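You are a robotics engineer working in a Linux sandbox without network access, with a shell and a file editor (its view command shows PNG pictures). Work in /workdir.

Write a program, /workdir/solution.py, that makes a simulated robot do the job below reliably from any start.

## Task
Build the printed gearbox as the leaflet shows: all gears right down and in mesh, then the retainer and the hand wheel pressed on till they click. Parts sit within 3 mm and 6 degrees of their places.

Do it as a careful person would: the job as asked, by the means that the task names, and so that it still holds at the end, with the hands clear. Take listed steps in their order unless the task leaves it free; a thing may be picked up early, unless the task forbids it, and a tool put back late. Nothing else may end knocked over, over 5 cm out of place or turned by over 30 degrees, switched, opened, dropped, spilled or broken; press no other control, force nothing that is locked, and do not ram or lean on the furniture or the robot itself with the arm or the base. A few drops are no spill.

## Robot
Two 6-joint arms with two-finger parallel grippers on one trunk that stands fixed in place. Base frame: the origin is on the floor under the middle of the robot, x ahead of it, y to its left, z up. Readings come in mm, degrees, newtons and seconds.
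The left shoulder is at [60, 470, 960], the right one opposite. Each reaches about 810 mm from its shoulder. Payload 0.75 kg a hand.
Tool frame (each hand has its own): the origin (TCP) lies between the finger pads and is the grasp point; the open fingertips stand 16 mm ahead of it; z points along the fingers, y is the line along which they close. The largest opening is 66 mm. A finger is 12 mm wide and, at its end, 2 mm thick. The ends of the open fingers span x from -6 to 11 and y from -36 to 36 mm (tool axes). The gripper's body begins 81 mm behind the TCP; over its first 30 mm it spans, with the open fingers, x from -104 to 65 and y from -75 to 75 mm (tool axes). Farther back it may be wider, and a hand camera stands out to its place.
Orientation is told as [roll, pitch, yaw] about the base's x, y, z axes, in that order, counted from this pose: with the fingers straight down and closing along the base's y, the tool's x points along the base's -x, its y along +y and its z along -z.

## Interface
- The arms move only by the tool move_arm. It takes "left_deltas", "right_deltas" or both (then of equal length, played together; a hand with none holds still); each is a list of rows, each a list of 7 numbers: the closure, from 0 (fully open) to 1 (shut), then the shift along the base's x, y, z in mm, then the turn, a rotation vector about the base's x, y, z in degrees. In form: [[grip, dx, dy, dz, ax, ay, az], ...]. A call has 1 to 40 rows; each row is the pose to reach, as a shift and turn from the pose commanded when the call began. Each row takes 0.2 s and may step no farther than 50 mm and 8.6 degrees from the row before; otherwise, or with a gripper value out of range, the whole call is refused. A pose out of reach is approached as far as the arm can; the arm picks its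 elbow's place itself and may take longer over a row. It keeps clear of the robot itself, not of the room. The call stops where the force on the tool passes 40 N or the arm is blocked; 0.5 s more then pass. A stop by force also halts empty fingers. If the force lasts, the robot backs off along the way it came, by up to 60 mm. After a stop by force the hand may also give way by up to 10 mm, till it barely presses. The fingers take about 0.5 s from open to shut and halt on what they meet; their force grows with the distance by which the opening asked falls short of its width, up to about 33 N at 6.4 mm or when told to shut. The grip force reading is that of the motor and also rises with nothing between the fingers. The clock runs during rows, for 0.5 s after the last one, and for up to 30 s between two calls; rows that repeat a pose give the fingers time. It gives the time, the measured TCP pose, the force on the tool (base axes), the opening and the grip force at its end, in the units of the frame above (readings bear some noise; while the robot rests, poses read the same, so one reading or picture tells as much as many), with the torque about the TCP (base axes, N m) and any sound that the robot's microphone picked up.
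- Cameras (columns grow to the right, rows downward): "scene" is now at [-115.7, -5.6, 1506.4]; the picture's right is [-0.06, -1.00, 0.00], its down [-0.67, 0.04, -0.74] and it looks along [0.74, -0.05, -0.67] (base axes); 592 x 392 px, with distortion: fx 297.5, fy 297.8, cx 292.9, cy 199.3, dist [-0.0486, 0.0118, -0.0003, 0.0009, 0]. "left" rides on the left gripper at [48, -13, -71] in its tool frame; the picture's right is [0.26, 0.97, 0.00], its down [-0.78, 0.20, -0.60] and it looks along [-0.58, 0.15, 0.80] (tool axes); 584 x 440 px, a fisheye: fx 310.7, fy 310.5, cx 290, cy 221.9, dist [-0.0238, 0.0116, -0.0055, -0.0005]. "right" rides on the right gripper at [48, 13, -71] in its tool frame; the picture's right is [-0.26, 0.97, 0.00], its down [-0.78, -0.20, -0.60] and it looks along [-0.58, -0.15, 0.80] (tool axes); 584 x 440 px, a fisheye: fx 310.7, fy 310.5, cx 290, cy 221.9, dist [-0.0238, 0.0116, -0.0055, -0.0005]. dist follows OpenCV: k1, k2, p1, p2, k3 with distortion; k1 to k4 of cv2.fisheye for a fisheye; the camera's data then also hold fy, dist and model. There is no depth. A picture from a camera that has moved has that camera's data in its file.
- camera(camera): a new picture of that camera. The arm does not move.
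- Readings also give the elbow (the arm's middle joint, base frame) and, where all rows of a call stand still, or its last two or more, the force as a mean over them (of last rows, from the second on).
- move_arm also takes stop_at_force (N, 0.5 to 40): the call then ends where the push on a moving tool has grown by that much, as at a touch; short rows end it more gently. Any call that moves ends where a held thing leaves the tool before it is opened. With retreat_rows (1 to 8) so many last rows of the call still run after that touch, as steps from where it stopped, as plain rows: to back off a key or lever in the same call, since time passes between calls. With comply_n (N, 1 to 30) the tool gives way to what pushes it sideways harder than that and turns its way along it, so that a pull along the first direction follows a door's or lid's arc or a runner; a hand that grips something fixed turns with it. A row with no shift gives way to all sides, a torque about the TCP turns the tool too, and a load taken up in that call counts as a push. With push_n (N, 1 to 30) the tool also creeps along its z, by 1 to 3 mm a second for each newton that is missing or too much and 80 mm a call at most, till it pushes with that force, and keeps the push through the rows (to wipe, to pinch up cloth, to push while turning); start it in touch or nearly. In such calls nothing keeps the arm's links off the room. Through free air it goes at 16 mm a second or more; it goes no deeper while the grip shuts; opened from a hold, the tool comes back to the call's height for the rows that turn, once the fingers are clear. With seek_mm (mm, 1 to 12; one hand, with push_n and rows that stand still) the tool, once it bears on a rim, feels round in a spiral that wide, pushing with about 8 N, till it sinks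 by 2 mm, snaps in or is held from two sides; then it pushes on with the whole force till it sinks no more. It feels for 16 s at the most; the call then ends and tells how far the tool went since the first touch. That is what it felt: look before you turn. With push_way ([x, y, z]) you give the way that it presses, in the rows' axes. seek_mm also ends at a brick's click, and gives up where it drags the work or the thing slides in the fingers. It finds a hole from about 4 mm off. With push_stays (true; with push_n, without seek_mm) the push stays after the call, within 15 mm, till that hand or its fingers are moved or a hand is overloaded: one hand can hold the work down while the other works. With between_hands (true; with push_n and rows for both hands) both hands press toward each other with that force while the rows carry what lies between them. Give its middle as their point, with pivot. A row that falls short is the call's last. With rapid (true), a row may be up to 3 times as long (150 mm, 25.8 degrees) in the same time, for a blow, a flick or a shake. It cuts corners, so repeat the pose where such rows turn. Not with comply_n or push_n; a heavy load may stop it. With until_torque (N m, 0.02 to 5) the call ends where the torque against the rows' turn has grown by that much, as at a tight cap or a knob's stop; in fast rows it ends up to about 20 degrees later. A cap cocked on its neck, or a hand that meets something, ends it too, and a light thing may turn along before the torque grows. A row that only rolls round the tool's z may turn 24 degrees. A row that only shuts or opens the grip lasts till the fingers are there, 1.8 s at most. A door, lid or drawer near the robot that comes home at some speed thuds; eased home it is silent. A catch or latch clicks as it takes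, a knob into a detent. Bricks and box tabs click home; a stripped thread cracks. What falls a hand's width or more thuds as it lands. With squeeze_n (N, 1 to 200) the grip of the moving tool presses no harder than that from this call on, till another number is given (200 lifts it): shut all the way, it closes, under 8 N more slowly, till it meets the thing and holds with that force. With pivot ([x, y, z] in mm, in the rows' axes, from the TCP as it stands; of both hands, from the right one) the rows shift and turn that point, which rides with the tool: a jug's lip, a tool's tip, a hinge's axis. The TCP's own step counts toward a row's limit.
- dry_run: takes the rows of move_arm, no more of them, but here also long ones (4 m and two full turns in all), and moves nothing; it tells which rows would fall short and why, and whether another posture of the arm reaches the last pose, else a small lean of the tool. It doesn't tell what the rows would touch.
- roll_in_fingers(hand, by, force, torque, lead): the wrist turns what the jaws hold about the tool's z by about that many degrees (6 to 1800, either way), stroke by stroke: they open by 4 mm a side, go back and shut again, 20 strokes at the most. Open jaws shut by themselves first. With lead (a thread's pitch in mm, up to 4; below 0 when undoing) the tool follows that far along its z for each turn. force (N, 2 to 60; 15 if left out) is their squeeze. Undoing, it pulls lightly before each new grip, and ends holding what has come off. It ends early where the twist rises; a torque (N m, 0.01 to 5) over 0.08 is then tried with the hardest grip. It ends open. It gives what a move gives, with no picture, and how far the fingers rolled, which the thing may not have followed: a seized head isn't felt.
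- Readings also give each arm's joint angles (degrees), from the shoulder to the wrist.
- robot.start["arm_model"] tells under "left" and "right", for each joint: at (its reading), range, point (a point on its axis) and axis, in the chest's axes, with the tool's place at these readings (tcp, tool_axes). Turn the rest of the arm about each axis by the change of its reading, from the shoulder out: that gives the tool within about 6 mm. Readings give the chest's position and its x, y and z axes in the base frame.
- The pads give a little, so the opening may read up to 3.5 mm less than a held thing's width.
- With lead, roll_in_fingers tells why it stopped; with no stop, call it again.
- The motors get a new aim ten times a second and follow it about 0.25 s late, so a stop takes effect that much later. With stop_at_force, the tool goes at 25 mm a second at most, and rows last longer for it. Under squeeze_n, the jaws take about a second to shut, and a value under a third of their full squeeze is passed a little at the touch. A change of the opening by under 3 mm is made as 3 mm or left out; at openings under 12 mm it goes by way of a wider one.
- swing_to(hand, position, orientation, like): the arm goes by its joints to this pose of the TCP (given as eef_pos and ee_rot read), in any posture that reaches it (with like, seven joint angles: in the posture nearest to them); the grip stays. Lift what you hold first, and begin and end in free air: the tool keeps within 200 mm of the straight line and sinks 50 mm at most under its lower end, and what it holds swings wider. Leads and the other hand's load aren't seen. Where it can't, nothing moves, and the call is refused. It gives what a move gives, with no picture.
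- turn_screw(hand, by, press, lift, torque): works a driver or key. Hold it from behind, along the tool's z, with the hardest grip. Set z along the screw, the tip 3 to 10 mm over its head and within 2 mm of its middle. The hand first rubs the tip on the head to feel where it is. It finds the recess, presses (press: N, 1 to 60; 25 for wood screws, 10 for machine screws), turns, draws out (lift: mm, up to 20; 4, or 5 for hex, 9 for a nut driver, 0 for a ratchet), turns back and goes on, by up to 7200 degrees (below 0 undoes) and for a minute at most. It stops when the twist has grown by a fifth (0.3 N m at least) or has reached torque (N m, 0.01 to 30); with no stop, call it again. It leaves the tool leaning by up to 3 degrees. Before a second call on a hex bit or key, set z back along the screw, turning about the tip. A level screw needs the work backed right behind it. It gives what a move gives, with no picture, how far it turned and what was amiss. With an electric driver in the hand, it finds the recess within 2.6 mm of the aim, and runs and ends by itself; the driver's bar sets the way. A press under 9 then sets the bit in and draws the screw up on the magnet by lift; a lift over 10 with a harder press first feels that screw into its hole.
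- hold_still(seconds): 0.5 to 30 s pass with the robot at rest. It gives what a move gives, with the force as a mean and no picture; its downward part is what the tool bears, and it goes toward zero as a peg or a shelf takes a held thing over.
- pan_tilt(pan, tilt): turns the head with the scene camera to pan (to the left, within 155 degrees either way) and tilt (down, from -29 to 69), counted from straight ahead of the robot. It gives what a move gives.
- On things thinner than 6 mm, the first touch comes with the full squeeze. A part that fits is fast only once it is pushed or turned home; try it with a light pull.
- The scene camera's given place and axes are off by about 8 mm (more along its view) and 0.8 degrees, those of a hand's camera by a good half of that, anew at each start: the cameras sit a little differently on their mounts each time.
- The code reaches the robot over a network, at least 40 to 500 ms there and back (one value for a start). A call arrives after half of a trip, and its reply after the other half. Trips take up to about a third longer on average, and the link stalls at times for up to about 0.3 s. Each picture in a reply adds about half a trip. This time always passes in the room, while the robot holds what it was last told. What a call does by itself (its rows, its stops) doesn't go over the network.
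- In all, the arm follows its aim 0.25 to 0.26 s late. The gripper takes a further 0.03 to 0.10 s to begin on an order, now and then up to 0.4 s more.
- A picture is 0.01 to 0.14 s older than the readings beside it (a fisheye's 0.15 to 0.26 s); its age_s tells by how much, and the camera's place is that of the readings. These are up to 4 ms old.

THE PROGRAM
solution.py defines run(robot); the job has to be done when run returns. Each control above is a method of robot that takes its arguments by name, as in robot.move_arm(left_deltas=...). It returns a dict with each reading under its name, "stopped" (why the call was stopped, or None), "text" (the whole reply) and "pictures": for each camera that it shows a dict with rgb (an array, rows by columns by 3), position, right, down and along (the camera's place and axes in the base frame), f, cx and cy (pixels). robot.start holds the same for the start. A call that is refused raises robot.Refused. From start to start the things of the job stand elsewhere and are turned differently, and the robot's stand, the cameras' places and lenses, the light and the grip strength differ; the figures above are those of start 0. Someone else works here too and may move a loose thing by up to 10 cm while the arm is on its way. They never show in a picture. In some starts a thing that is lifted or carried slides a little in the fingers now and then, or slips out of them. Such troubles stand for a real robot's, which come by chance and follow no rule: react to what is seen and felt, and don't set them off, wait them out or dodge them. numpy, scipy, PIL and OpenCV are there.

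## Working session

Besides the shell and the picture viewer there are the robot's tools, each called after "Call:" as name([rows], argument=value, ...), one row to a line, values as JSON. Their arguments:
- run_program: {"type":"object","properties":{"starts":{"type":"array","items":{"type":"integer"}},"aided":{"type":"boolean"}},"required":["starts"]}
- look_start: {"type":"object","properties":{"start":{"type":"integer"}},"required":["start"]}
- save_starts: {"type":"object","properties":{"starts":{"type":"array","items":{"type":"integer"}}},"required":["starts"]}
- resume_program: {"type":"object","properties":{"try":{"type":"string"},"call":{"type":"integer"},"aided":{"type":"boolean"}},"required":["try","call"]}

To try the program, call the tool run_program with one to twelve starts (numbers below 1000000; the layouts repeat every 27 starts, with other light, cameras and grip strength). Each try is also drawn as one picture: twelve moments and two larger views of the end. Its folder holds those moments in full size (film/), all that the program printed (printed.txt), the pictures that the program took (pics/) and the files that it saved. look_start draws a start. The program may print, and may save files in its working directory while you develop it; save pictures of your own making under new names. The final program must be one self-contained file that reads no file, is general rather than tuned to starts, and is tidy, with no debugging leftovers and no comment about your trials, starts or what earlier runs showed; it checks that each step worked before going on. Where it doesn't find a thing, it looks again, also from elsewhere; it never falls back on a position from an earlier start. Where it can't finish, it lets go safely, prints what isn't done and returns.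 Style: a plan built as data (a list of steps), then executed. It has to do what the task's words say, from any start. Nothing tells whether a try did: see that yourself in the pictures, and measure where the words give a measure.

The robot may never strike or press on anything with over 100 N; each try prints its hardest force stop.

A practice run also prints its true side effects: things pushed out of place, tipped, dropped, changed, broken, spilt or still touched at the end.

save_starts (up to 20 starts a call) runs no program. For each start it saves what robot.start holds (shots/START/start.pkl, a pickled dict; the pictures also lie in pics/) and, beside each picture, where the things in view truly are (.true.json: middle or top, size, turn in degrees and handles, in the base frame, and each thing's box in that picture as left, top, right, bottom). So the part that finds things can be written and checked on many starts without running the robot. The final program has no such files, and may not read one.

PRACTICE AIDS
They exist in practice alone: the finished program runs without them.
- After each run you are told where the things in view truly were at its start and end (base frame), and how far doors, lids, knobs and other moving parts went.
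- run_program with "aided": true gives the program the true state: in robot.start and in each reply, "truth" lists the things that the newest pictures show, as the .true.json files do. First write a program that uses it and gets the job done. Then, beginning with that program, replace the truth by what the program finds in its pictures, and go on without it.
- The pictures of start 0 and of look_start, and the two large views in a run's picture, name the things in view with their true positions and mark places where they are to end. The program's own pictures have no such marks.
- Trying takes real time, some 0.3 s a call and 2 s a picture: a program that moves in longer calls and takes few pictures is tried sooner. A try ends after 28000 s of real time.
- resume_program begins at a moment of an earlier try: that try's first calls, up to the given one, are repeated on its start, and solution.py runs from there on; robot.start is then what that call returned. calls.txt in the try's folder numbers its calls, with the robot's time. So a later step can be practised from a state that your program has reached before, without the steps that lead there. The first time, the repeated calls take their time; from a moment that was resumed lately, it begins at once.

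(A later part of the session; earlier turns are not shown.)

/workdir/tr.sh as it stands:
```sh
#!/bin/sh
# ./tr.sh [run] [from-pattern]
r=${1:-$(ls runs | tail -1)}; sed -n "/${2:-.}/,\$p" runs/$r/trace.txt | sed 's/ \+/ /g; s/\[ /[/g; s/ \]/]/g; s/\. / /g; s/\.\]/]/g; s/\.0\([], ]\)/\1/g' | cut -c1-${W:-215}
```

Call:
run_program(starts=[111,112,113,114,115,116,117,118,120,126,127,128], aided=true)

```text
start 111: the program ran to its end; ended at 628 s after 294 calls; force stops 0; side effects: none; picture: runs/034_start111/film.png
truly, at the start (base frame, mm): sun gear middle [437.0, 183.0, 779.0], turned 179.0 degrees; planet gear middle [405.0, -97.0, 752.0], turned 91.0 degrees; planet gear middle [472.0, -205.0, 762.0], turned -73.0 degrees; planet gear middle [628.0, -115.0, 762.0], turned -56.0 degrees; ring gear middle [606.0, 140.0, 757.0], turned -78.0 degrees; three-armed retainer middle [600.0, -207.0, 763.0], turned -70.0 degrees; hand wheel middle [503.0, 115.0, 759.0], turned 8.0 degrees; folded teal t-shirt middle [522.0, -450.0, 792.0], turned -90.0 degrees; gearbox base middle [555.0, -10.0, 771.0], turned -90.0 degrees; gearbox kit board middle [550.0, -10.0, 745.0], turned -90.0 degrees; teal t-shirt middle [565.0, 473.0, 779.0], its own corners (two of the hem, then the upper outer ends) [[561.0, 393.0, 746.0], [542.0, 469.0, 745.0], [664.0, 490.0, 745.0], [492.0, 413.0, 747.0]], the middle of its top edge [618.0, 564.0, 745.0], 17% lying open; folded teal t-shirt middle [533.0, -451.0, 771.0], turned -89.0 degrees; washing tub middle [575.0, 465.0, 770.0], turned 0.0 degrees; folded teal t-shirt middle [524.0, -448.0, 750.0], turned -91.0 degrees
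truly, at the end (base frame, mm): sun gear middle [561.0, -11.0, 789.0], turned 142.0 degrees; planet gear middle [545.0, 14.0, 772.0], turned 120.0 degrees; planet gear middle [591.0, -9.0, 772.0], turned 30.0 degrees; planet gear middle [548.0, -38.0, 772.0], turned -30.0 degrees; ring gear middle [561.0, -12.0, 767.0], turned -102.0 degrees; three-armed retainer middle [555.0, -2.0, 788.0], turned 34.0 degrees; hand wheel middle [561.0, -11.0, 816.0], turned -2.0 degrees; folded teal t-shirt middle [522.0, -450.0, 792.0], turned -90.0 degrees; folded teal t-shirt middle [533.0, -451.0, 771.0], turned -89.0 degrees; folded teal t-shirt middle [524.0, -448.0, 750.0], turned -91.0 degrees; teal t-shirt middle [565.0, 473.0, 779.0], its own corners (two of the hem, then the upper outer ends) [[561.0, 393.0, 746.0], [542.0, 469.0, 745.0], [664.0, 490.0, 745.0], [492.0, 413.0, 747.0]], the middle of its top edge [618.0, 564.0, 745.0], 17% lying open; washing tub middle [575.0, 465.0, 770.0], turned 0.0 degrees; gearbox base middle [561.0, -11.0, 771.0], turned -86.0 degrees
The gearbox is built.

start 112: the program ran to its end; ended at 646 s after 281 calls; force stops 0; side effects: none; picture: runs/034_start112/film.png
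truly, at the start (base frame, mm): sun gear middle [472.0, 145.0, 779.0], turned -79.0 degrees; planet gear middle [375.0, -169.0, 752.0], turned 71.0 degrees; planet gear middle [472.0, -255.0, 762.0], turned -73.0 degrees; planet gear middle [628.0, -165.0, 762.0], turned -56.0 degrees; ring gear middle [620.0, 154.0, 757.0], turned -177.0 degrees; three-armed retainer middle [600.0, -257.0, 763.0], turned -70.0 degrees; hand wheel middle [433.0, 87.0, 759.0], turned 127.0 degrees; gearbox base middle [555.0, -60.0, 771.0], turned -90.0 degrees; gearbox kit board middle [550.0, -60.0, 745.0], turned -90.0 degrees; teal t-shirt middle [565.0, 423.0, 779.0], its own corners (two of the hem, then the upper outer ends) [[561.0, 343.0, 746.0], [542.0, 419.0, 745.0], [664.0, 440.0, 745.0], [492.0, 363.0, 747.0]], the middle of its top edge [618.0, 514.0, 745.0], 17% lying open
truly, at the end (base frame, mm): sun gear middle [561.0, -60.0, 789.0], turned -121.0 degrees; planet gear middle [591.0, -60.0, 772.0], turned 105.0 degrees; planet gear middle [547.0, -34.0, 772.0], turned -47.0 degrees; planet gear middle [547.0, -85.0, 772.0], turned -13.0 degrees; ring gear middle [563.0, -59.0, 767.0], turned 120.0 degrees; three-armed retainer middle [572.0, -60.0, 788.0], turned -91.0 degrees; hand wheel middle [561.0, -60.0, 816.0], turned 115.0 degrees; teal t-shirt middle [565.0, 423.0, 779.0], its own corners (two of the hem, then the upper outer ends) [[561.0, 343.0, 746.0], [542.0, 419.0, 745.0], [664.0, 440.0, 745.0], [492.0, 363.0, 747.0]], the middle of its top edge [618.0, 514.0, 745.0], 17% lying open; folded teal t-shirt middle [522.0, -500.0, 792.0], turned -90.0 degrees; folded teal t-shirt middle [533.0, -501.0, 771.0], turned -89.0 degrees; washing tub middle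 [575.0, 415.0, 770.0], turned 0.0 degrees; folded teal t-shirt middle [524.0, -498.0, 750.0], turned -91.0 degrees; gearbox base middle [561.0, -60.0, 771.0], turned -91.0 degrees; boxed spool middle [350.0, 746.0, 1055.0], turned 0.0 degrees; gearbox kit board middle [550.0, -60.0, 745.0], turned -90.0 degrees; boxed spool middle [435.0, 754.0, 1055.0], turned 0.0 degrees
The gearbox is built.

start 113: the program ran to its end; ended at 537 s after 275 calls; force stops 0; side effects: none; picture: runs/034_start113/film.png
truly, at the start (base frame, mm): sun gear middle [402.0, 118.0, 773.0], turned -120.0 degrees; planet gear middle [429.0, -155.0, 762.0], turned 93.0 degrees; planet gear middle [472.0, -255.0, 762.0], turned -73.0 degrees; planet gear middle [628.0, -165.0, 762.0], turned -56.0 degrees; ring gear middle [631.0, 107.0, 757.0], turned -8.0 degrees; three-armed retainer middle [600.0, -257.0, 763.0], turned -70.0 degrees; hand wheel middle [495.0, 62.0, 759.0], turned 101.0 degrees; folded teal t-shirt middle [522.0, -500.0, 792.0], turned -90.0 degrees; folded teal t-shirt middle [533.0, -501.0, 771.0], turned -89.0 degrees; folded teal t-shirt middle [524.0, -498.0, 750.0], turned -91.0 degrees; gearbox base middle [555.0, -60.0, 771.0], turned -90.0 degrees; gearbox kit board middle [550.0, -60.0, 745.0], turned -90.0 degrees
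truly, at the end (base frame, mm): sun gear middle [556.0, -61.0, 789.0], turned -115.0 degrees; planet gear middle [541.0, -35.0, 772.0], turned 98.0 degrees; planet gear middle [540.0, -87.0, 772.0], turned -84.0 degrees; planet gear middle [585.0, -61.0, 772.0], turned -83.0 degrees; ring gear middle [555.0, -61.0, 767.0], turned -24.0 degrees; three-armed retainer middle [566.0, -61.0, 788.0], turned -90.0 degrees; hand wheel middle [556.0, -61.0, 816.0], turned 116.0 degrees; folded teal t-shirt middle [522.0, -500.0, 792.0], turned -90.0 degrees; teal t-shirt middle [565.0, 423.0, 779.0], its own corners (two of the hem, then the upper outer ends) [[561.0, 343.0, 746.0], [542.0, 419.0, 745.0], [664.0, 440.0, 745.0], [492.0, 363.0, 747.0]], the middle of its top edge [618.0, 514.0, 745.0], 17% lying open; folded teal t-shirt middle [533.0, -501.0, 771.0], turned -89.0 degrees; washing tub middle [575.0, 415.0, 770.0], turned 0.0 degrees; folded teal t-shirt middle [524.0, -498.0, 750.0], turned -91.0 degrees; gearbox base middle [556.0, -61.0, 771.0], turned -90.0 degrees; gearbox kit board middle [550.0, -60.0, 745.0], turned -90.0 degrees
The gearbox is built.

start 114: the program ran to its end; ended at 581 s after 261 calls; force stops 0; side effects: none; picture: runs/034_start114/film.png
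truly, at the start (base frame, mm): sun gear middle [472.0, 145.0, 779.0], turned -79.0 degrees; planet gear middle [407.0, -176.0, 752.0], turned -172.0 degrees; planet gear middle [472.0, -255.0, 762.0], turned -73.0 degrees; planet gear middle [628.0, -165.0, 762.0], turned -56.0 degrees; ring gear middle [599.0, 147.0, 757.0], turned -84.0 degrees; three-armed retainer middle [600.0, -257.0, 763.0], turned -70.0 degrees; hand wheel middle [416.0, 77.0, 756.0], turned -147.0 degrees; folded teal t-shirt middle [522.0, -500.0, 792.0], turned -90.0 degrees; folded teal t-shirt middle [533.0, -501.0, 771.0], turned -89.0 degrees; folded teal t-shirt middle [524.0, -498.0, 750.0], turned -91.0 degrees; gearbox base middle [555.0, -60.0, 771.0], turned -90.0 degrees
truly, at the end (base frame, mm): sun gear middle [554.0, -61.0, 789.0], turned -79.0 degrees; planet gear middle [539.0, -35.0, 772.0], turned -149.0 degrees; planet gear middle [538.0, -86.0, 772.0], turned -30.0 degrees; planet gear middle [583.0, -62.0, 772.0], turned -92.0 degrees; ring gear middle [553.0, -62.0, 767.0], turned -146.0 degrees; three-armed retainer middle [565.0, -61.0, 788.0], turned -91.0 degrees; hand wheel middle [554.0, -61.0, 816.0], turned -27.0 degrees; teal t-shirt middle [565.0, 423.0, 779.0], its own corners (two of the hem, then the upper outer ends) [[561.0, 343.0, 746.0], [542.0, 419.0, 745.0], [664.0, 440.0, 745.0], [492.0, 363.0, 747.0]], the middle of its top edge [618.0, 514.0, 745.0], 17% lying open; folded teal t-shirt middle [522.0, -500.0, 792.0], turned -90.0 degrees; folded teal t-shirt middle [533.0, -501.0, 771.0], turned -89.0 degrees; washing tub middle [575.0, 415.0, 770.0], turned 0.0 degrees; folded teal t-shirt middle [524.0, -498.0, 750.0], turned -91.0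 degrees; gearbox base middle [554.0, -61.0, 771.0], turned -91.0 degrees; boxed spool middle [350.0, 746.0, 1055.0], turned 0.0 degrees; gearbox kit board middle [550.0, -60.0, 745.0], turned -90.0 degrees; boxed spool middle [435.0, 754.0, 1055.0], turned 0.0 degrees
The gearbox is built.

start 115: the program ran to its end; ended at 590 s after 294 calls; force stops 0; side effects: none; picture: runs/034_start115/film.png
truly, at the start (base frame, mm): sun gear middle [352.0, 129.0, 752.0], turned -46.0 degrees; planet gear middle [475.0, -175.0, 762.0], turned -90.0 degrees; planet gear middle [472.0, -255.0, 762.0], turned -73.0 degrees; planet gear middle [628.0, -165.0, 762.0], turned -56.0 degrees; ring gear middle [621.0, 87.0, 757.0], turned 25.0 degrees; three-armed retainer middle [600.0, -257.0, 763.0], turned -70.0 degrees; hand wheel middle [427.0, 55.0, 759.0], turned 147.0 degrees; gearbox base middle [555.0, -60.0, 771.0], turned -90.0 degrees; gearbox kit board middle [550.0, -60.0, 745.0], turned -90.0 degrees
truly, at the end (base frame, mm): sun gear middle [557.0, -60.0, 789.0], turned -88.0 degrees; planet gear middle [587.0, -61.0, 772.0], turned -78.0 degrees; planet gear middle [541.0, -87.0, 772.0], turned -74.0 degrees; planet gear middle [541.0, -35.0, 772.0], turned -75.0 degrees; ring gear middle [556.0, -61.0, 767.0], turned 19.0 degrees; three-armed retainer middle [568.0, -61.0, 788.0], turned -90.0 degrees; hand wheel middle [557.0, -60.0, 816.0], turned 149.0 degrees; teal t-shirt middle [565.0, 423.0, 779.0], its own corners (two of the hem, then the upper outer ends) [[561.0, 343.0, 746.0], [542.0, 419.0, 745.0], [664.0, 440.0, 745.0], [492.0, 363.0, 747.0]], the middle of its top edge [618.0, 514.0, 745.0], 17% lying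 open; folded teal t-shirt middle [522.0, -500.0, 792.0], turned -90.0 degrees; folded teal t-shirt middle [533.0, -501.0, 771.0], turned -89.0 degrees; washing tub middle [575.0, 415.0, 770.0], turned 0.0 degrees; folded teal t-shirt middle [524.0, -498.0, 750.0], turned -91.0 degrees; gearbox base middle [557.0, -61.0, 771.0], turned -90.0 degrees; boxed spool middle [350.0, 746.0, 1055.0], turned 0.0 degrees; gearbox kit board middle [550.0, -60.0, 745.0], turned -90.0 degrees; boxed spool middle [435.0, 754.0, 1055.0], turned 0.0 degrees
The gearbox is built.

start 116: the program ran to its end; ended at 998 s after 448 calls; force stops 0; side effects: none; picture: runs/034_start116/film.png
truly, at the start (base frame, mm): sun gear middle [472.0, 145.0, 779.0], turned -79.0 degrees; planet gear middle [413.0, -167.0, 758.0], turned 143.0 degrees; planet gear middle [472.0, -255.0, 762.0], turned -73.0 degrees; planet gear middle [628.0, -165.0, 762.0], turned -56.0 degrees; ring gear middle [620.0, 150.0, 757.0], turned -34.0 degrees; three-armed retainer middle [600.0, -257.0, 763.0], turned -70.0 degrees; hand wheel middle [429.0, 84.0, 759.0], turned 35.0 degrees; folded teal t-shirt middle [522.0, -500.0, 792.0], turned -90.0 degrees; folded teal t-shirt middle [533.0, -501.0, 771.0], turned -89.0 degrees; folded teal t-shirt middle [524.0, -498.0, 750.0], turned -91.0 degrees; teal t-shirt middle [565.0, 423.0, 779.0], its own corners (two of the hem, then the upper outer ends) [[561.0, 343.0, 746.0], [542.0, 419.0, 745.0], [664.0, 440.0, 745.0], [492.0, 363.0, 747.0]], the middle of its top edge [618.0, 514.0, 745.0], 17% lying open; washing tub middle [575.0, 415.0, 770.0], turned 0.0 degrees; gearbox base middle [555.0, -60.0, 771.0], turned -90.0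 degrees
truly, at the end (base frame, mm): sun gear middle [559.0, -57.0, 789.0], turned -120.0 degrees; planet gear middle [545.0, -83.0, 772.0], turned -164.0 degrees; planet gear middle [545.0, -31.0, 772.0], turned -45.0 degrees; planet gear middle [589.0, -57.0, 772.0], turned -47.0 degrees; ring gear middle [560.0, -58.0, 767.0], turned -20.0 degrees; three-armed retainer middle [571.0, -57.0, 788.0], turned -91.0 degrees; hand wheel middle [559.0, -57.0, 816.0], turned 59.0 degrees; teal t-shirt middle [565.0, 423.0, 779.0], its own corners (two of the hem, then the upper outer ends) [[561.0, 343.0, 746.0], [542.0, 419.0, 745.0], [664.0, 440.0, 745.0], [492.0, 363.0, 747.0]], the middle of its top edge [618.0, 514.0, 745.0], 17% lying open; folded teal t-shirt middle [522.0, -500.0, 792.0], turned -90.0 degrees; folded teal t-shirt middle [533.0, -501.0, 771.0], turned -89.0 degrees; washing tub middle [575.0, 415.0, 770.0], turned 0.0 degrees; folded teal t-shirt middle [524.0, -498.0, 750.0], turned -91.0 degrees; boxed spool middle [350.0, 746.0, 1055.0], turned 0.0 degrees; boxed spool middle [435.0, 754.0, 1055.0], turned 0.0 degrees; gearbox base middle [560.0, -57.0, 771.0], turned -90.0 degrees; gearbox kit board middle [550.0, -60.0, 745.0], turned -90.0 degrees
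The gearbox is built.

start 117: the program ran to its end; ended at 616 s after 272 calls; force stops 0; side effects: none; picture: runs/034_start117/film.png
truly, at the start (base frame, mm): sun gear middle [472.0, 145.0, 779.0], turned -79.0 degrees; planet gear middle [416.0, -136.0, 759.0], turned -21.0 degrees; planet gear middle [472.0, -255.0, 762.0], turned -73.0 degrees; planet gear middle [628.0, -165.0, 762.0], turned -56.0 degrees; ring gear middle [590.0, 120.0, 757.0], turned -86.0 degrees; three-armed retainer middle [600.0, -257.0, 763.0], turned -70.0 degrees; hand wheel middle [414.0, 95.0, 756.0], turned -168.0 degrees; gearbox base middle [555.0, -60.0, 771.0], turned -90.0 degrees; gearbox kit board middle [550.0, -60.0, 745.0], turned -90.0 degrees
truly, at the end (base frame, mm): sun gear middle [557.0, -62.0, 789.0], turned -112.0 degrees; planet gear middle [542.0, -88.0, 772.0], turned 9.0 degrees; planet gear middle [586.0, -61.0, 772.0], turned -50.0 degrees; planet gear middle [541.0, -36.0, 772.0], turned -80.0 degrees; ring gear middle [557.0, -61.0, 767.0], turned -152.0 degrees; three-armed retainer middle [567.0, -61.0, 788.0], turned -90.0 degrees; hand wheel middle [557.0, -62.0, 816.0], turned -48.0 degrees; teal t-shirt middle [565.0, 423.0, 779.0], its own corners (two of the hem, then the upper outer ends) [[561.0, 343.0, 746.0], [542.0, 419.0, 745.0], [664.0, 440.0, 745.0], [492.0, 363.0, 747.0]], the middle of its top edge [618.0, 514.0, 745.0], 17% lying open; folded teal t-shirt middle [522.0, -500.0, 792.0], turned -90.0 degrees; folded teal t-shirt middle [533.0, -501.0, 771.0], turned -89.0 degrees; washing tub middle [575.0, 415.0, 770.0], turned 0.0 degrees; folded teal t-shirt middle [524.0, -498.0, 750.0],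 turned -91.0 degrees; gearbox base middle [556.0, -62.0, 771.0], turned -89.0 degrees; gearbox kit board middle [550.0, -60.0, 745.0], turned -90.0 degrees; boxed spool middle [350.0, 746.0, 1055.0], turned 0.0 degrees; boxed spool middle [435.0, 754.0, 1055.0], turned 0.0 degrees
The gearbox is built.

start 118: the program ran to its end; ended at 510 s after 270 calls; force stops 0; side effects: none; picture: runs/034_start118/film.png
truly, at the start (base frame, mm): sun gear middle [477.0, 114.0, 779.0], turned -4.0 degrees; planet gear middle [439.0, -171.0, 762.0], turned 76.0 degrees; planet gear middle [474.0, -241.0, 762.0], turned 20.0 degrees; planet gear middle [628.0, -165.0, 762.0], turned -56.0 degrees; ring gear middle [571.0, 110.0, 757.0], turned 80.0 degrees; three-armed retainer middle [600.0, -257.0, 763.0], turned -70.0 degrees; hand wheel middle [478.0, 58.0, 759.0], turned -90.0 degrees; folded teal t-shirt middle [522.0, -500.0, 792.0], turned -90.0 degrees; folded teal t-shirt middle [533.0, -501.0, 771.0], turned -89.0 degrees; gearbox base middle [555.0, -60.0, 771.0], turned -90.0 degrees; gearbox kit board middle [550.0, -60.0, 745.0], turned -90.0 degrees; folded teal t-shirt middle [524.0, -498.0, 750.0], turned -91.0 degrees; teal t-shirt middle [565.0, 423.0, 779.0], its own corners (two of the hem, then the upper outer ends) [[561.0, 343.0, 746.0], [542.0, 419.0, 745.0], [664.0, 440.0, 745.0], [492.0, 363.0, 747.0]], the middle of its top edge [618.0, 514.0, 745.0], 17% lying open
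truly, at the end (base frame, mm): sun gear middle [557.0, -60.0, 789.0], turned 1.0 degrees; planet gear middle [587.0, -60.0, 772.0], turned 73.0 degrees; planet gear middle [542.0, -86.0, 772.0], turned 43.0 degrees; planet gear middle [542.0, -35.0, 772.0], turned -76.0 degrees; ring gear middle [557.0, -60.0, 767.0], turned 19.0 degrees; three-armed retainer middle [568.0, -60.0, 788.0], turned -89.0 degrees; hand wheel middle [557.0, -60.0, 816.0], turned -94.0 degrees; teal t-shirt middle [565.0, 423.0, 779.0], its own corners (two of the hem, then the upper outer ends) [[561.0, 343.0, 746.0], [542.0, 419.0, 745.0], [664.0, 440.0, 745.0], [492.0, 363.0, 747.0]], the middle of its top edge [618.0, 514.0, 745.0], 17% lying open; folded teal t-shirt middle [522.0, -500.0, 792.0], turned -90.0 degrees; washing tub middle [575.0, 415.0, 770.0], turned 0.0 degrees; folded teal t-shirt middle [533.0, -501.0, 771.0], turned -89.0 degrees; folded teal t-shirt middle [524.0, -498.0, 750.0], turned -91.0 degrees; gearbox base middle [557.0, -60.0, 771.0], turned -89.0 degrees; boxed spool middle [350.0, 746.0, 1055.0], turned 0.0 degrees; gearbox kit board middle [550.0, -60.0, 745.0], turned -90.0 degrees; boxed spool middle [435.0, 754.0, 1055.0], turned 0.0 degrees
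The gearbox is built.

start 120: the program ran to its end; ended at 564 s after 285 calls; force stops 0; side effects: none; picture: runs/034_start120/film.png
truly, at the start (base frame, mm): sun gear middle [403.0, 238.0, 773.0], turned -41.0 degrees; planet gear middle [442.0, -74.0, 762.0], turned -126.0 degrees; planet gear middle [459.0, -163.0, 762.0], turned -41.0 degrees; planet gear middle [628.0, -65.0, 762.0], turned -56.0 degrees; ring gear middle [609.0, 230.0, 757.0], turned 125.0 degrees; three-armed retainer middle [600.0, -157.0, 763.0], turned -70.0 degrees; hand wheel middle [491.0, 186.0, 759.0], turned 120.0 degrees; folded teal t-shirt middle [522.0, -400.0, 792.0], turned -90.0 degrees; folded teal t-shirt middle [533.0, -401.0, 771.0], turned -89.0 degrees; folded teal t-shirt middle [524.0, -398.0, 750.0], turned -91.0 degrees; gearbox base middle [555.0, 40.0, 771.0], turned -90.0 degrees; gearbox kit board middle [550.0, 40.0, 745.0], turned -90.0 degrees
truly, at the end (base frame, mm): sun gear middle [557.0, 41.0, 789.0], turned -75.0 degrees; planet gear middle [587.0, 38.0, 772.0], turned -130.0 degrees; planet gear middle [544.0, 68.0, 772.0], turned -9.0 degrees; planet gear middle [540.0, 16.0, 772.0], turned -40.0 degrees; ring gear middle [557.0, 41.0, 767.0], turned 88.0 degrees; three-armed retainer middle [553.0, 51.0, 788.0], turned 26.0 degrees; hand wheel middle [557.0, 41.0, 816.0], turned 123.0 degrees; folded teal t-shirt middle [522.0, -400.0, 792.0], turned -90.0 degrees; folded teal t-shirt middle [533.0, -401.0, 771.0], turned -89.0 degrees; folded teal t-shirt middle [524.0, -398.0, 750.0], turned -91.0 degrees; teal t-shirt middle [565.0, 523.0, 779.0], its own corners (two of the hem, then the upper outer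 ends) [[561.0, 443.0, 746.0], [542.0, 519.0, 745.0], [664.0, 540.0, 745.0], [492.0, 463.0, 747.0]], the middle of its top edge [618.0, 614.0, 745.0], 17% lying open; washing tub middle [575.0, 515.0, 770.0], turned 0.0 degrees; gearbox base middle [557.0, 41.0, 771.0], turned -94.0 degrees; gearbox kit board middle [550.0, 40.0, 745.0], turned -90.0 degrees
The gearbox is built.

start 126: the program ran to its end; ended at 676 s after 324 calls; force stops 0; side effects: none; picture: runs/034_start126/film.png
truly, at the start (base frame, mm): sun gear middle [355.0, 154.0, 752.0], turned -50.0 degrees; planet gear middle [436.0, -180.0, 762.0], turned -136.0 degrees; planet gear middle [472.0, -255.0, 762.0], turned -73.0 degrees; planet gear middle [628.0, -165.0, 762.0], turned -56.0 degrees; ring gear middle [584.0, 154.0, 757.0], turned -109.0 degrees; three-armed retainer middle [600.0, -257.0, 763.0], turned -70.0 degrees; hand wheel middle [461.0, 88.0, 759.0], turned 56.0 degrees; folded teal t-shirt middle [522.0, -500.0, 792.0], turned -90.0 degrees; gearbox base middle [555.0, -60.0, 771.0], turned -90.0 degrees; gearbox kit board middle [550.0, -60.0, 745.0], turned -90.0 degrees; folded teal t-shirt middle [533.0, -501.0, 771.0], turned -89.0 degrees; teal t-shirt middle [565.0, 423.0, 779.0], its own corners (two of the hem, then the upper outer ends) [[561.0, 343.0, 746.0], [542.0, 419.0, 745.0], [664.0, 440.0, 745.0], [492.0, 363.0, 747.0]], the middle of its top edge [618.0, 514.0, 745.0], 17% lying open; folded teal t-shirt middle [524.0, -498.0, 750.0], turned -91.0 degrees; washing tub middle [575.0, 415.0, 770.0], turned 0.0 degrees
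truly, at the end (base frame, mm): sun gear middle [554.0, -61.0, 789.0], turned -98.0 degrees; planet gear middle [584.0, -60.0, 772.0], turned -97.0 degrees; planet gear middle [540.0, -87.0, 772.0], turned -7.0 degrees; planet gear middle [539.0, -35.0, 772.0], turned -67.0 degrees; ring gear middle [555.0, -61.0, 767.0], turned -177.0 degrees; three-armed retainer middle [565.0, -61.0, 788.0], turned -89.0 degrees; hand wheel middle [554.0, -61.0, 816.0], turned 55.0 degrees; teal t-shirt middle [565.0, 423.0, 779.0], its own corners (two of the hem, then the upper outer ends) [[561.0, 343.0, 746.0], [542.0, 419.0, 745.0], [664.0, 440.0, 745.0], [492.0, 363.0, 747.0]], the middle of its top edge [618.0, 514.0, 745.0], 17% lying open; folded teal t-shirt middle [522.0, -500.0, 792.0], turned -90.0 degrees; folded teal t-shirt middle [533.0, -501.0, 771.0], turned -89.0 degrees; washing tub middle [575.0, 415.0, 770.0], turned 0.0 degrees; folded teal t-shirt middle [524.0, -498.0, 750.0], turned -91.0 degrees; gearbox base middle [554.0, -61.0, 771.0], turned -89.0 degrees; gearbox kit board middle [550.0, -60.0, 745.0], turned -90.0 degrees; boxed spool middle [435.0, 754.0, 1055.0], turned 0.0 degrees; boxed spool middle [520.0, 753.0, 1055.0], turned 0.0 degrees
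The gearbox is built.

start 127: the program ran to its end; ended at 525 s after 268 calls; force stops 0; side effects: none; picture: runs/034_start127/film.png
truly, at the start (base frame, mm): sun gear middle [472.0, 145.0, 779.0], turned -79.0 degrees; planet gear middle [413.0, -167.0, 758.0], turned 36.0 degrees; planet gear middle [415.0, -255.0, 758.0], turned -176.0 degrees; planet gear middle [619.0, -156.0, 762.0], turned -18.0 degrees; ring gear middle [625.0, 162.0, 757.0], turned 83.0 degrees; three-armed retainer middle [600.0, -257.0, 763.0], turned -70.0 degrees; hand wheel middle [468.0, 70.0, 759.0], turned -81.0 degrees; gearbox base middle [555.0, -60.0, 771.0], turned -90.0 degrees; gearbox kit board middle [550.0, -60.0, 745.0], turned -90.0 degrees
truly, at the end (base frame, mm): sun gear middle [556.0, -62.0, 789.0], turned -116.0 degrees; planet gear middle [541.0, -36.0, 772.0], turned -139.0 degrees; planet gear middle [541.0, -88.0, 772.0], turned 11.0 degrees; planet gear middle [586.0, -62.0, 772.0], turned -20.0 degrees; ring gear middle [555.0, -62.0, 767.0], turned 18.0 degrees; three-armed retainer middle [567.0, -62.0, 788.0], turned -91.0 degrees; hand wheel middle [556.0, -62.0, 816.0], turned -64.0 degrees; teal t-shirt middle [565.0, 423.0, 779.0], its own corners (two of the hem, then the upper outer ends) [[561.0, 343.0, 746.0], [542.0, 419.0, 745.0], [664.0, 440.0, 745.0], [492.0, 363.0, 747.0]], the middle of its top edge [618.0, 514.0, 745.0], 17% lying open; folded teal t-shirt middle [522.0, -500.0, 792.0], turned -90.0 degrees; folded teal t-shirt middle [533.0, -501.0, 771.0], turned -89.0 degrees; washing tub middle [575.0, 415.0, 770.0], turned 0.0 degrees; folded teal t-shirt middle [524.0, -498.0, 750.0], turned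 -91.0 degrees; gearbox base middle [556.0, -62.0, 771.0], turned -90.0 degrees; gearbox kit board middle [550.0, -60.0, 745.0], turned -90.0 degrees; boxed spool middle [520.0, 753.0, 1055.0], turned 0.0 degrees
The gearbox is built.

start 128: the program ran to its end; ended at 489 s after 286 calls; force stops 0; side effects: none; picture: runs/034_start128/film.png
truly, at the start (base frame, mm): sun gear middle [455.0, 131.0, 779.0], turned 135.0 degrees; planet gear middle [475.0, -175.0, 762.0], turned -90.0 degrees; planet gear middle [472.0, -255.0, 762.0], turned -73.0 degrees; planet gear middle [628.0, -165.0, 762.0], turned -56.0 degrees; ring gear middle [580.0, 85.0, 757.0], turned -178.0 degrees; three-armed retainer middle [600.0, -257.0, 763.0], turned -70.0 degrees; hand wheel middle [478.0, 58.0, 759.0], turned -90.0 degrees; gearbox base middle [555.0, -60.0, 771.0], turned -90.0 degrees; gearbox kit board middle [550.0, -60.0, 745.0], turned -90.0 degrees
truly, at the end (base frame, mm): sun gear middle [556.0, -61.0, 789.0], turned 137.0 degrees; planet gear middle [541.0, -36.0, 772.0], turned -92.0 degrees; planet gear middle [542.0, -87.0, 772.0], turned -60.0 degrees; planet gear middle [586.0, -61.0, 772.0], turned -62.0 degrees; ring gear middle [556.0, -62.0, 767.0], turned -175.0 degrees; three-armed retainer middle [567.0, -61.0, 788.0], turned -89.0 degrees; hand wheel middle [556.0, -61.0, 816.0], turned -93.0 degrees; folded teal t-shirt middle [522.0, -500.0, 792.0], turned -90.0 degrees; teal t-shirt middle [565.0, 423.0, 779.0], its own corners (two of the hem, then the upper outer ends) [[561.0, 343.0, 746.0], [542.0, 419.0, 745.0], [664.0, 440.0, 745.0], [492.0, 363.0, 747.0]], the middle of its top edge [618.0, 514.0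, 745.0], 17% lying open; folded teal t-shirt middle [533.0, -501.0, 771.0], turned -89.0 degrees; washing tub middle [575.0, 415.0, 770.0], turned 0.0 degrees; folded teal t-shirt middle [524.0, -498.0, 750.0], turned -91.0 degrees; gearbox base middle [556.0, -61.0, 771.0], turned -89.0 degrees; boxed spool middle [350.0, 746.0, 1055.0], turned 0.0 degrees; gearbox kit board middle [550.0, -60.0, 745.0], turned -90.0 degrees; boxed spool middle [265.0, 740.0, 1055.0], turned 0.0 degrees
The gearbox is built.
```

```bash
cd /workdir; python3 dev/sum.py 034
```

```text
111 | ok 294 calls 225+1042s a1 h0.46 i0.53 | - L.. R/xx..xxx L.. R.xx L.. Rx..* L./.*
112 | ok 281 calls 249+1102s a0.99 h0.41 i0.45 | - Lxx.. R.. Rx.. R.. L.. R...* R..*
113 | ok 275 calls 222+913s a1 h0.51 i0.52 | e R.. R... R.x R.. L.. R..x* R..*
114 | ok 261 calls 241+966s a1 h0.37 i0.5 | e R.. R.. R.. R.x L.. R.xx* L.*
115 | ok 294 calls 247+954s a1 h0.43 i0.45 | ee L~.Rx.. R.. R.. R.. L.. R..* eR..*
116 | ok 448 calls 312+1508s a1 h0.4 i0.45 | e Lxxxx.x e?Rxx... Rxx.. R.. LuuuuuxLuuuuuxR.. R...* R..*
      99 !take the planet gear is not between the fingers 
      274 !bring the ring gear doesn't get to its place 
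      333 !bring the ring gear doesn't get to its place 
117 | ok 272 calls 252+984s a1 h0.46 i0.56 | ee L.. R.. Rx.. R.. eL.. R..* L..*
118 | ok 270 calls 256+887s a1 h0.46 i0.48 | - R.. R... R.. Rx.. L.. R...* R..*
120 | ok 285 calls 218+984s a1 h0.45 i0.51 | ee L./. L... R.. R.. eL.. R/.xx* L..*
126 | ok 324 calls 277+1096s a1 h0.38 i0.46 | e L~xR.. R.. R/x.. R/xxxx.. eL.. Rx..* R..*
127 | ok 268 calls 256+850s a1 h0.39 i0.45 | e L.. R.. R.. R.. L.. R..* R..*
128 | ok 286 calls 244+884s a1 h0.49 i0.52 | - R.. R.. Rx.. Rx.. eL.. R.x* Rx..*
```

```bash
cd /workdir; W=180 ./tr.sh 034_start116 "== ring" | head -48; ls runs/034_start116/ov_2[3-7]*
```

```text
[232 229+714s] == ring gear round the planets
[232 230+714s] plan left ring g [613.1 154.8 741.1] tilt 0 yaw -0 s0.75 d266 cost 2.7 pick hd -6 ln 45 open 33 -> home [554 -56] hd -70 ln 45 drop 0 q [63 51 28]
[235 233+722s] looked -> ring g [612.3 145.5 740.1] tilt 0 yaw 0 s0.96 d178
[235 234+722s] plan left ring g [612.3 145.5 740.1] tilt 0 yaw 0 s0.96 d178 cost 2.7 pick hd -6 ln 45 open 33 -> home [554 -56] hd -70 ln 45 drop 0 q [63 51 28]
[238 234+727s] follow True m0.26 [609.8 145.4 737.8] 1
[240 234+730s] follow True m0.56 [605.4 141.9 737.5] 1
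[242 234+732s] follow True m0.57 [605.3 142.4 737.3] 1
[245 235+750s] held ring gear m0.66 open 10.1 change [-1.6 0.3 0.2 0.5 0 -8.1] tip [6.8 -48.2 6.3]
[245 235+750s] put cost 1.9 home [554 -56] hd -71 ln 45 drop 0 q [64 50 30]
[247 236+761s] miss [-0.2 -1.1 27.8 0.1 -0.1 0.3] UNANCHORED m0.68 a0.00/ F [-2.5 1.8 1.3] TRUE [7 3 49] t2 y-98 base [559 -58 -89]
[250 237+774s] put cost 1.8 home [554 -56] hd -72 ln 45 drop 0 q [64 49 30]
[253 238+786s] miss [-1.2 -0.9 27.5 0.1 -0.2 0.1] UNANCHORED m0.68 a0.00/ F [-4.4 4 1.6] TRUE [6 3 48] t2 y-98 base [559 -58 -89]
[256 239+799s] put cost 1.9 home [553 -55] hd -72 ln 45 drop 0 q [64 49 31]
[259 240+811s] miss [-2.9 -2.2 26.4 0.3 0.1 0] UNANCHORED m0.68 a0.00/ F [-4.6 3.5 1.9] TRUE [4 2 47] t2 y-98 base [559 -58 -89]
[262 241+824s] put cost 1.9 home [554 -55] hd -72 ln 45 drop 0 q [64 49 31]
[265 242+836s] miss [-2.4 -2.5 27.3 -0 -0.1 -0.2] UNANCHORED m0.68 a0.00/ F [-3.8 4.7 0.9] TRUE [5 2 49] t2 y-98 base [559 -58 -89]
[268 243+849s] put cost 1.9 home [554 -56] hd -72 ln 45 drop 0 q [64 49 31]
[271 244+861s] miss [-2 -2.9 29.3 -0.2 -0.3 -0] UNANCHORED m0.68 a0.00/ F [-3.5 3 1.3] TRUE [5 1 51] t2 y-98 base [559 -58 -89]
[274 245+875s] TROUBLE in bring the ring gear doesn't get to its place
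[274 245+875s] TROUBLE in deliver the ring gear doesn't get to its place
[274 245+875s] RECOVER [('left', 10.1, 'ring gear'), ('right', 66.1, None)]
[274 245+875s] put cost 0.8 spot [359 176] hd 24 ln 45 drop 0 q [44 98 54]
[282 245+914s] lower False [3.6 4.3 7.4]
[284 248+918s] plan left ring g [359.1 175.7 730.9] tilt 0 yaw 23 s0.66 dinf cost 2.5 pick hd 27 ln 45 open 33 -> home [554 -56] hd -70 ln 45 drop 0 q [63 51 28]
[287 251+923s] looked -> ring g [360.9 179.7 738.7] tilt 4 yaw 23 s0.93 d180
[287 254+923s] plan right ring g [360.9 179.7 738.7] tilt 4 yaw 23 s0.93 d180 cost 2.1 pick hd -268 ln 45 open 33 -> home [554 -56] hd 75 ln 45 drop 0 q [49 79 29]
[290 257+933s] looked -> ring g [367.8 183 735.2] tilt 5 yaw 26 s0.93 d179
[290 258+933s] plan left ring g [367.8 183 735.2] tilt 5 yaw 26 s0.93 d179 cost 2.3 pick hd 45 ln 53 open 33 -> home [554 -56] hd -75 ln 50 drop 0 q [62 55 28]
[293 261+943s] looked -> ring g [361.3 178.5 738.1] tilt 5 yaw 23 s0.93 d179
[293 264+943s] plan left ring g [361.3 178.5 738.1] tilt 5 yaw 23 s0.93 d179 cost 2.1 pick hd 52 ln 53 open 33 -> home [554 -56] hd -75 ln 50 drop 0 q [62 55 28]
[296 264+950s] follow True m0.67 [362.4 174 735.4] 7
[298 264+952s] follow True m0.61 [361.5 174.5 735.1] 7
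[300 264+954s] follow True m0.62 [361.4 174.6 734.9] 6
[303 264+960s] held ring gear m0.57 open 9.8 change [-4.4 -2 0.2 0.5 0.8 -3.1] tip [33 -36.6 8.8]
[303 265+960s] put cost 1.6 home [554 -56] hd -82 ln 50 drop 0 q [65 49 37]
[306 266+974s] miss [-0.6 0.4 26.3 0 0.2 -0.1] UNANCHORED m0.68 a0.00/ F [-4 4.2 1.1] TRUE [6 4 48] t2 y-128 base [559 -58 -89]
[309 266+987s] put cost 1.6 home [554 -56] hd -81 ln 50 drop 0 q [65 49 36]
[312 268+999s] miss [-2.1 -1.5 25.6 -0.1 0 -0.1] UNANCHORED m0.67 a0.00/ F [-5 4.2 1.5] TRUE [4 2 48] t2 y-128 base [559 -58 -89]
[315 268+1012s] put cost 1.7 home [554 -56] hd -82 ln 50 drop 0 q [65 49 36]
[318 269+1023s] miss [-2.3 -0.2 25.4 0.1 0.1 0] UNANCHORED m0.67 a0.00/ F [-4.3 4.3 1.4] TRUE [4 3 48] t2 y-128 base [559 -58 -89]
[321 270+1035s] put cost 1.7 home [554 -55] hd -82 ln 50 drop 0 q [65 49 36]
[324 271+1047s] miss [-0.5 -0.9 26.7 -0.1 0.2 -0.1] UNANCHORED m0.67 a0.00/ F [-4 3.8 1.1] TRUE [6 3 49] t2 y-128 base [559 -58 -89]
[327 272+1059s] put cost 1.7 home [554 -56] hd -82 ln 51 drop 0 q [65 49 36]
[330 273+1070s] miss [-1.1 -3.1 29 -0.2 -0.1 -0.1] UNANCHORED m0.68 a0.00/ F [-3.6 3 0.8] TRUE [6 1 51] t2 y-128 base [559 -58 -89]
[333 273+1083s] TROUBLE in bring the ring gear doesn't get to its place
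[333 273+1083s] TROUBLE in deliver the ring gear doesn't get to its place
[333 273+1083s] RECOVER [('left', 9.8, 'ring gear'), ('right', 66.1, None)]
[333 273+1083s] put cost 0.3 spot [359 176] hd 29 ln 51 drop 0 q [48 93 62]
runs/034_start116/ov_232_insp.jpg
runs/034_start116/ov_245_held.jpg
runs/034_start116/ov_247_miss.jpg
runs/034_start116/ov_253_miss.jpg
runs/034_start116/ov_259_miss.jpg
runs/034_start116/ov_265_miss.jpg
runs/034_start116/ov_271_miss.jpg
```

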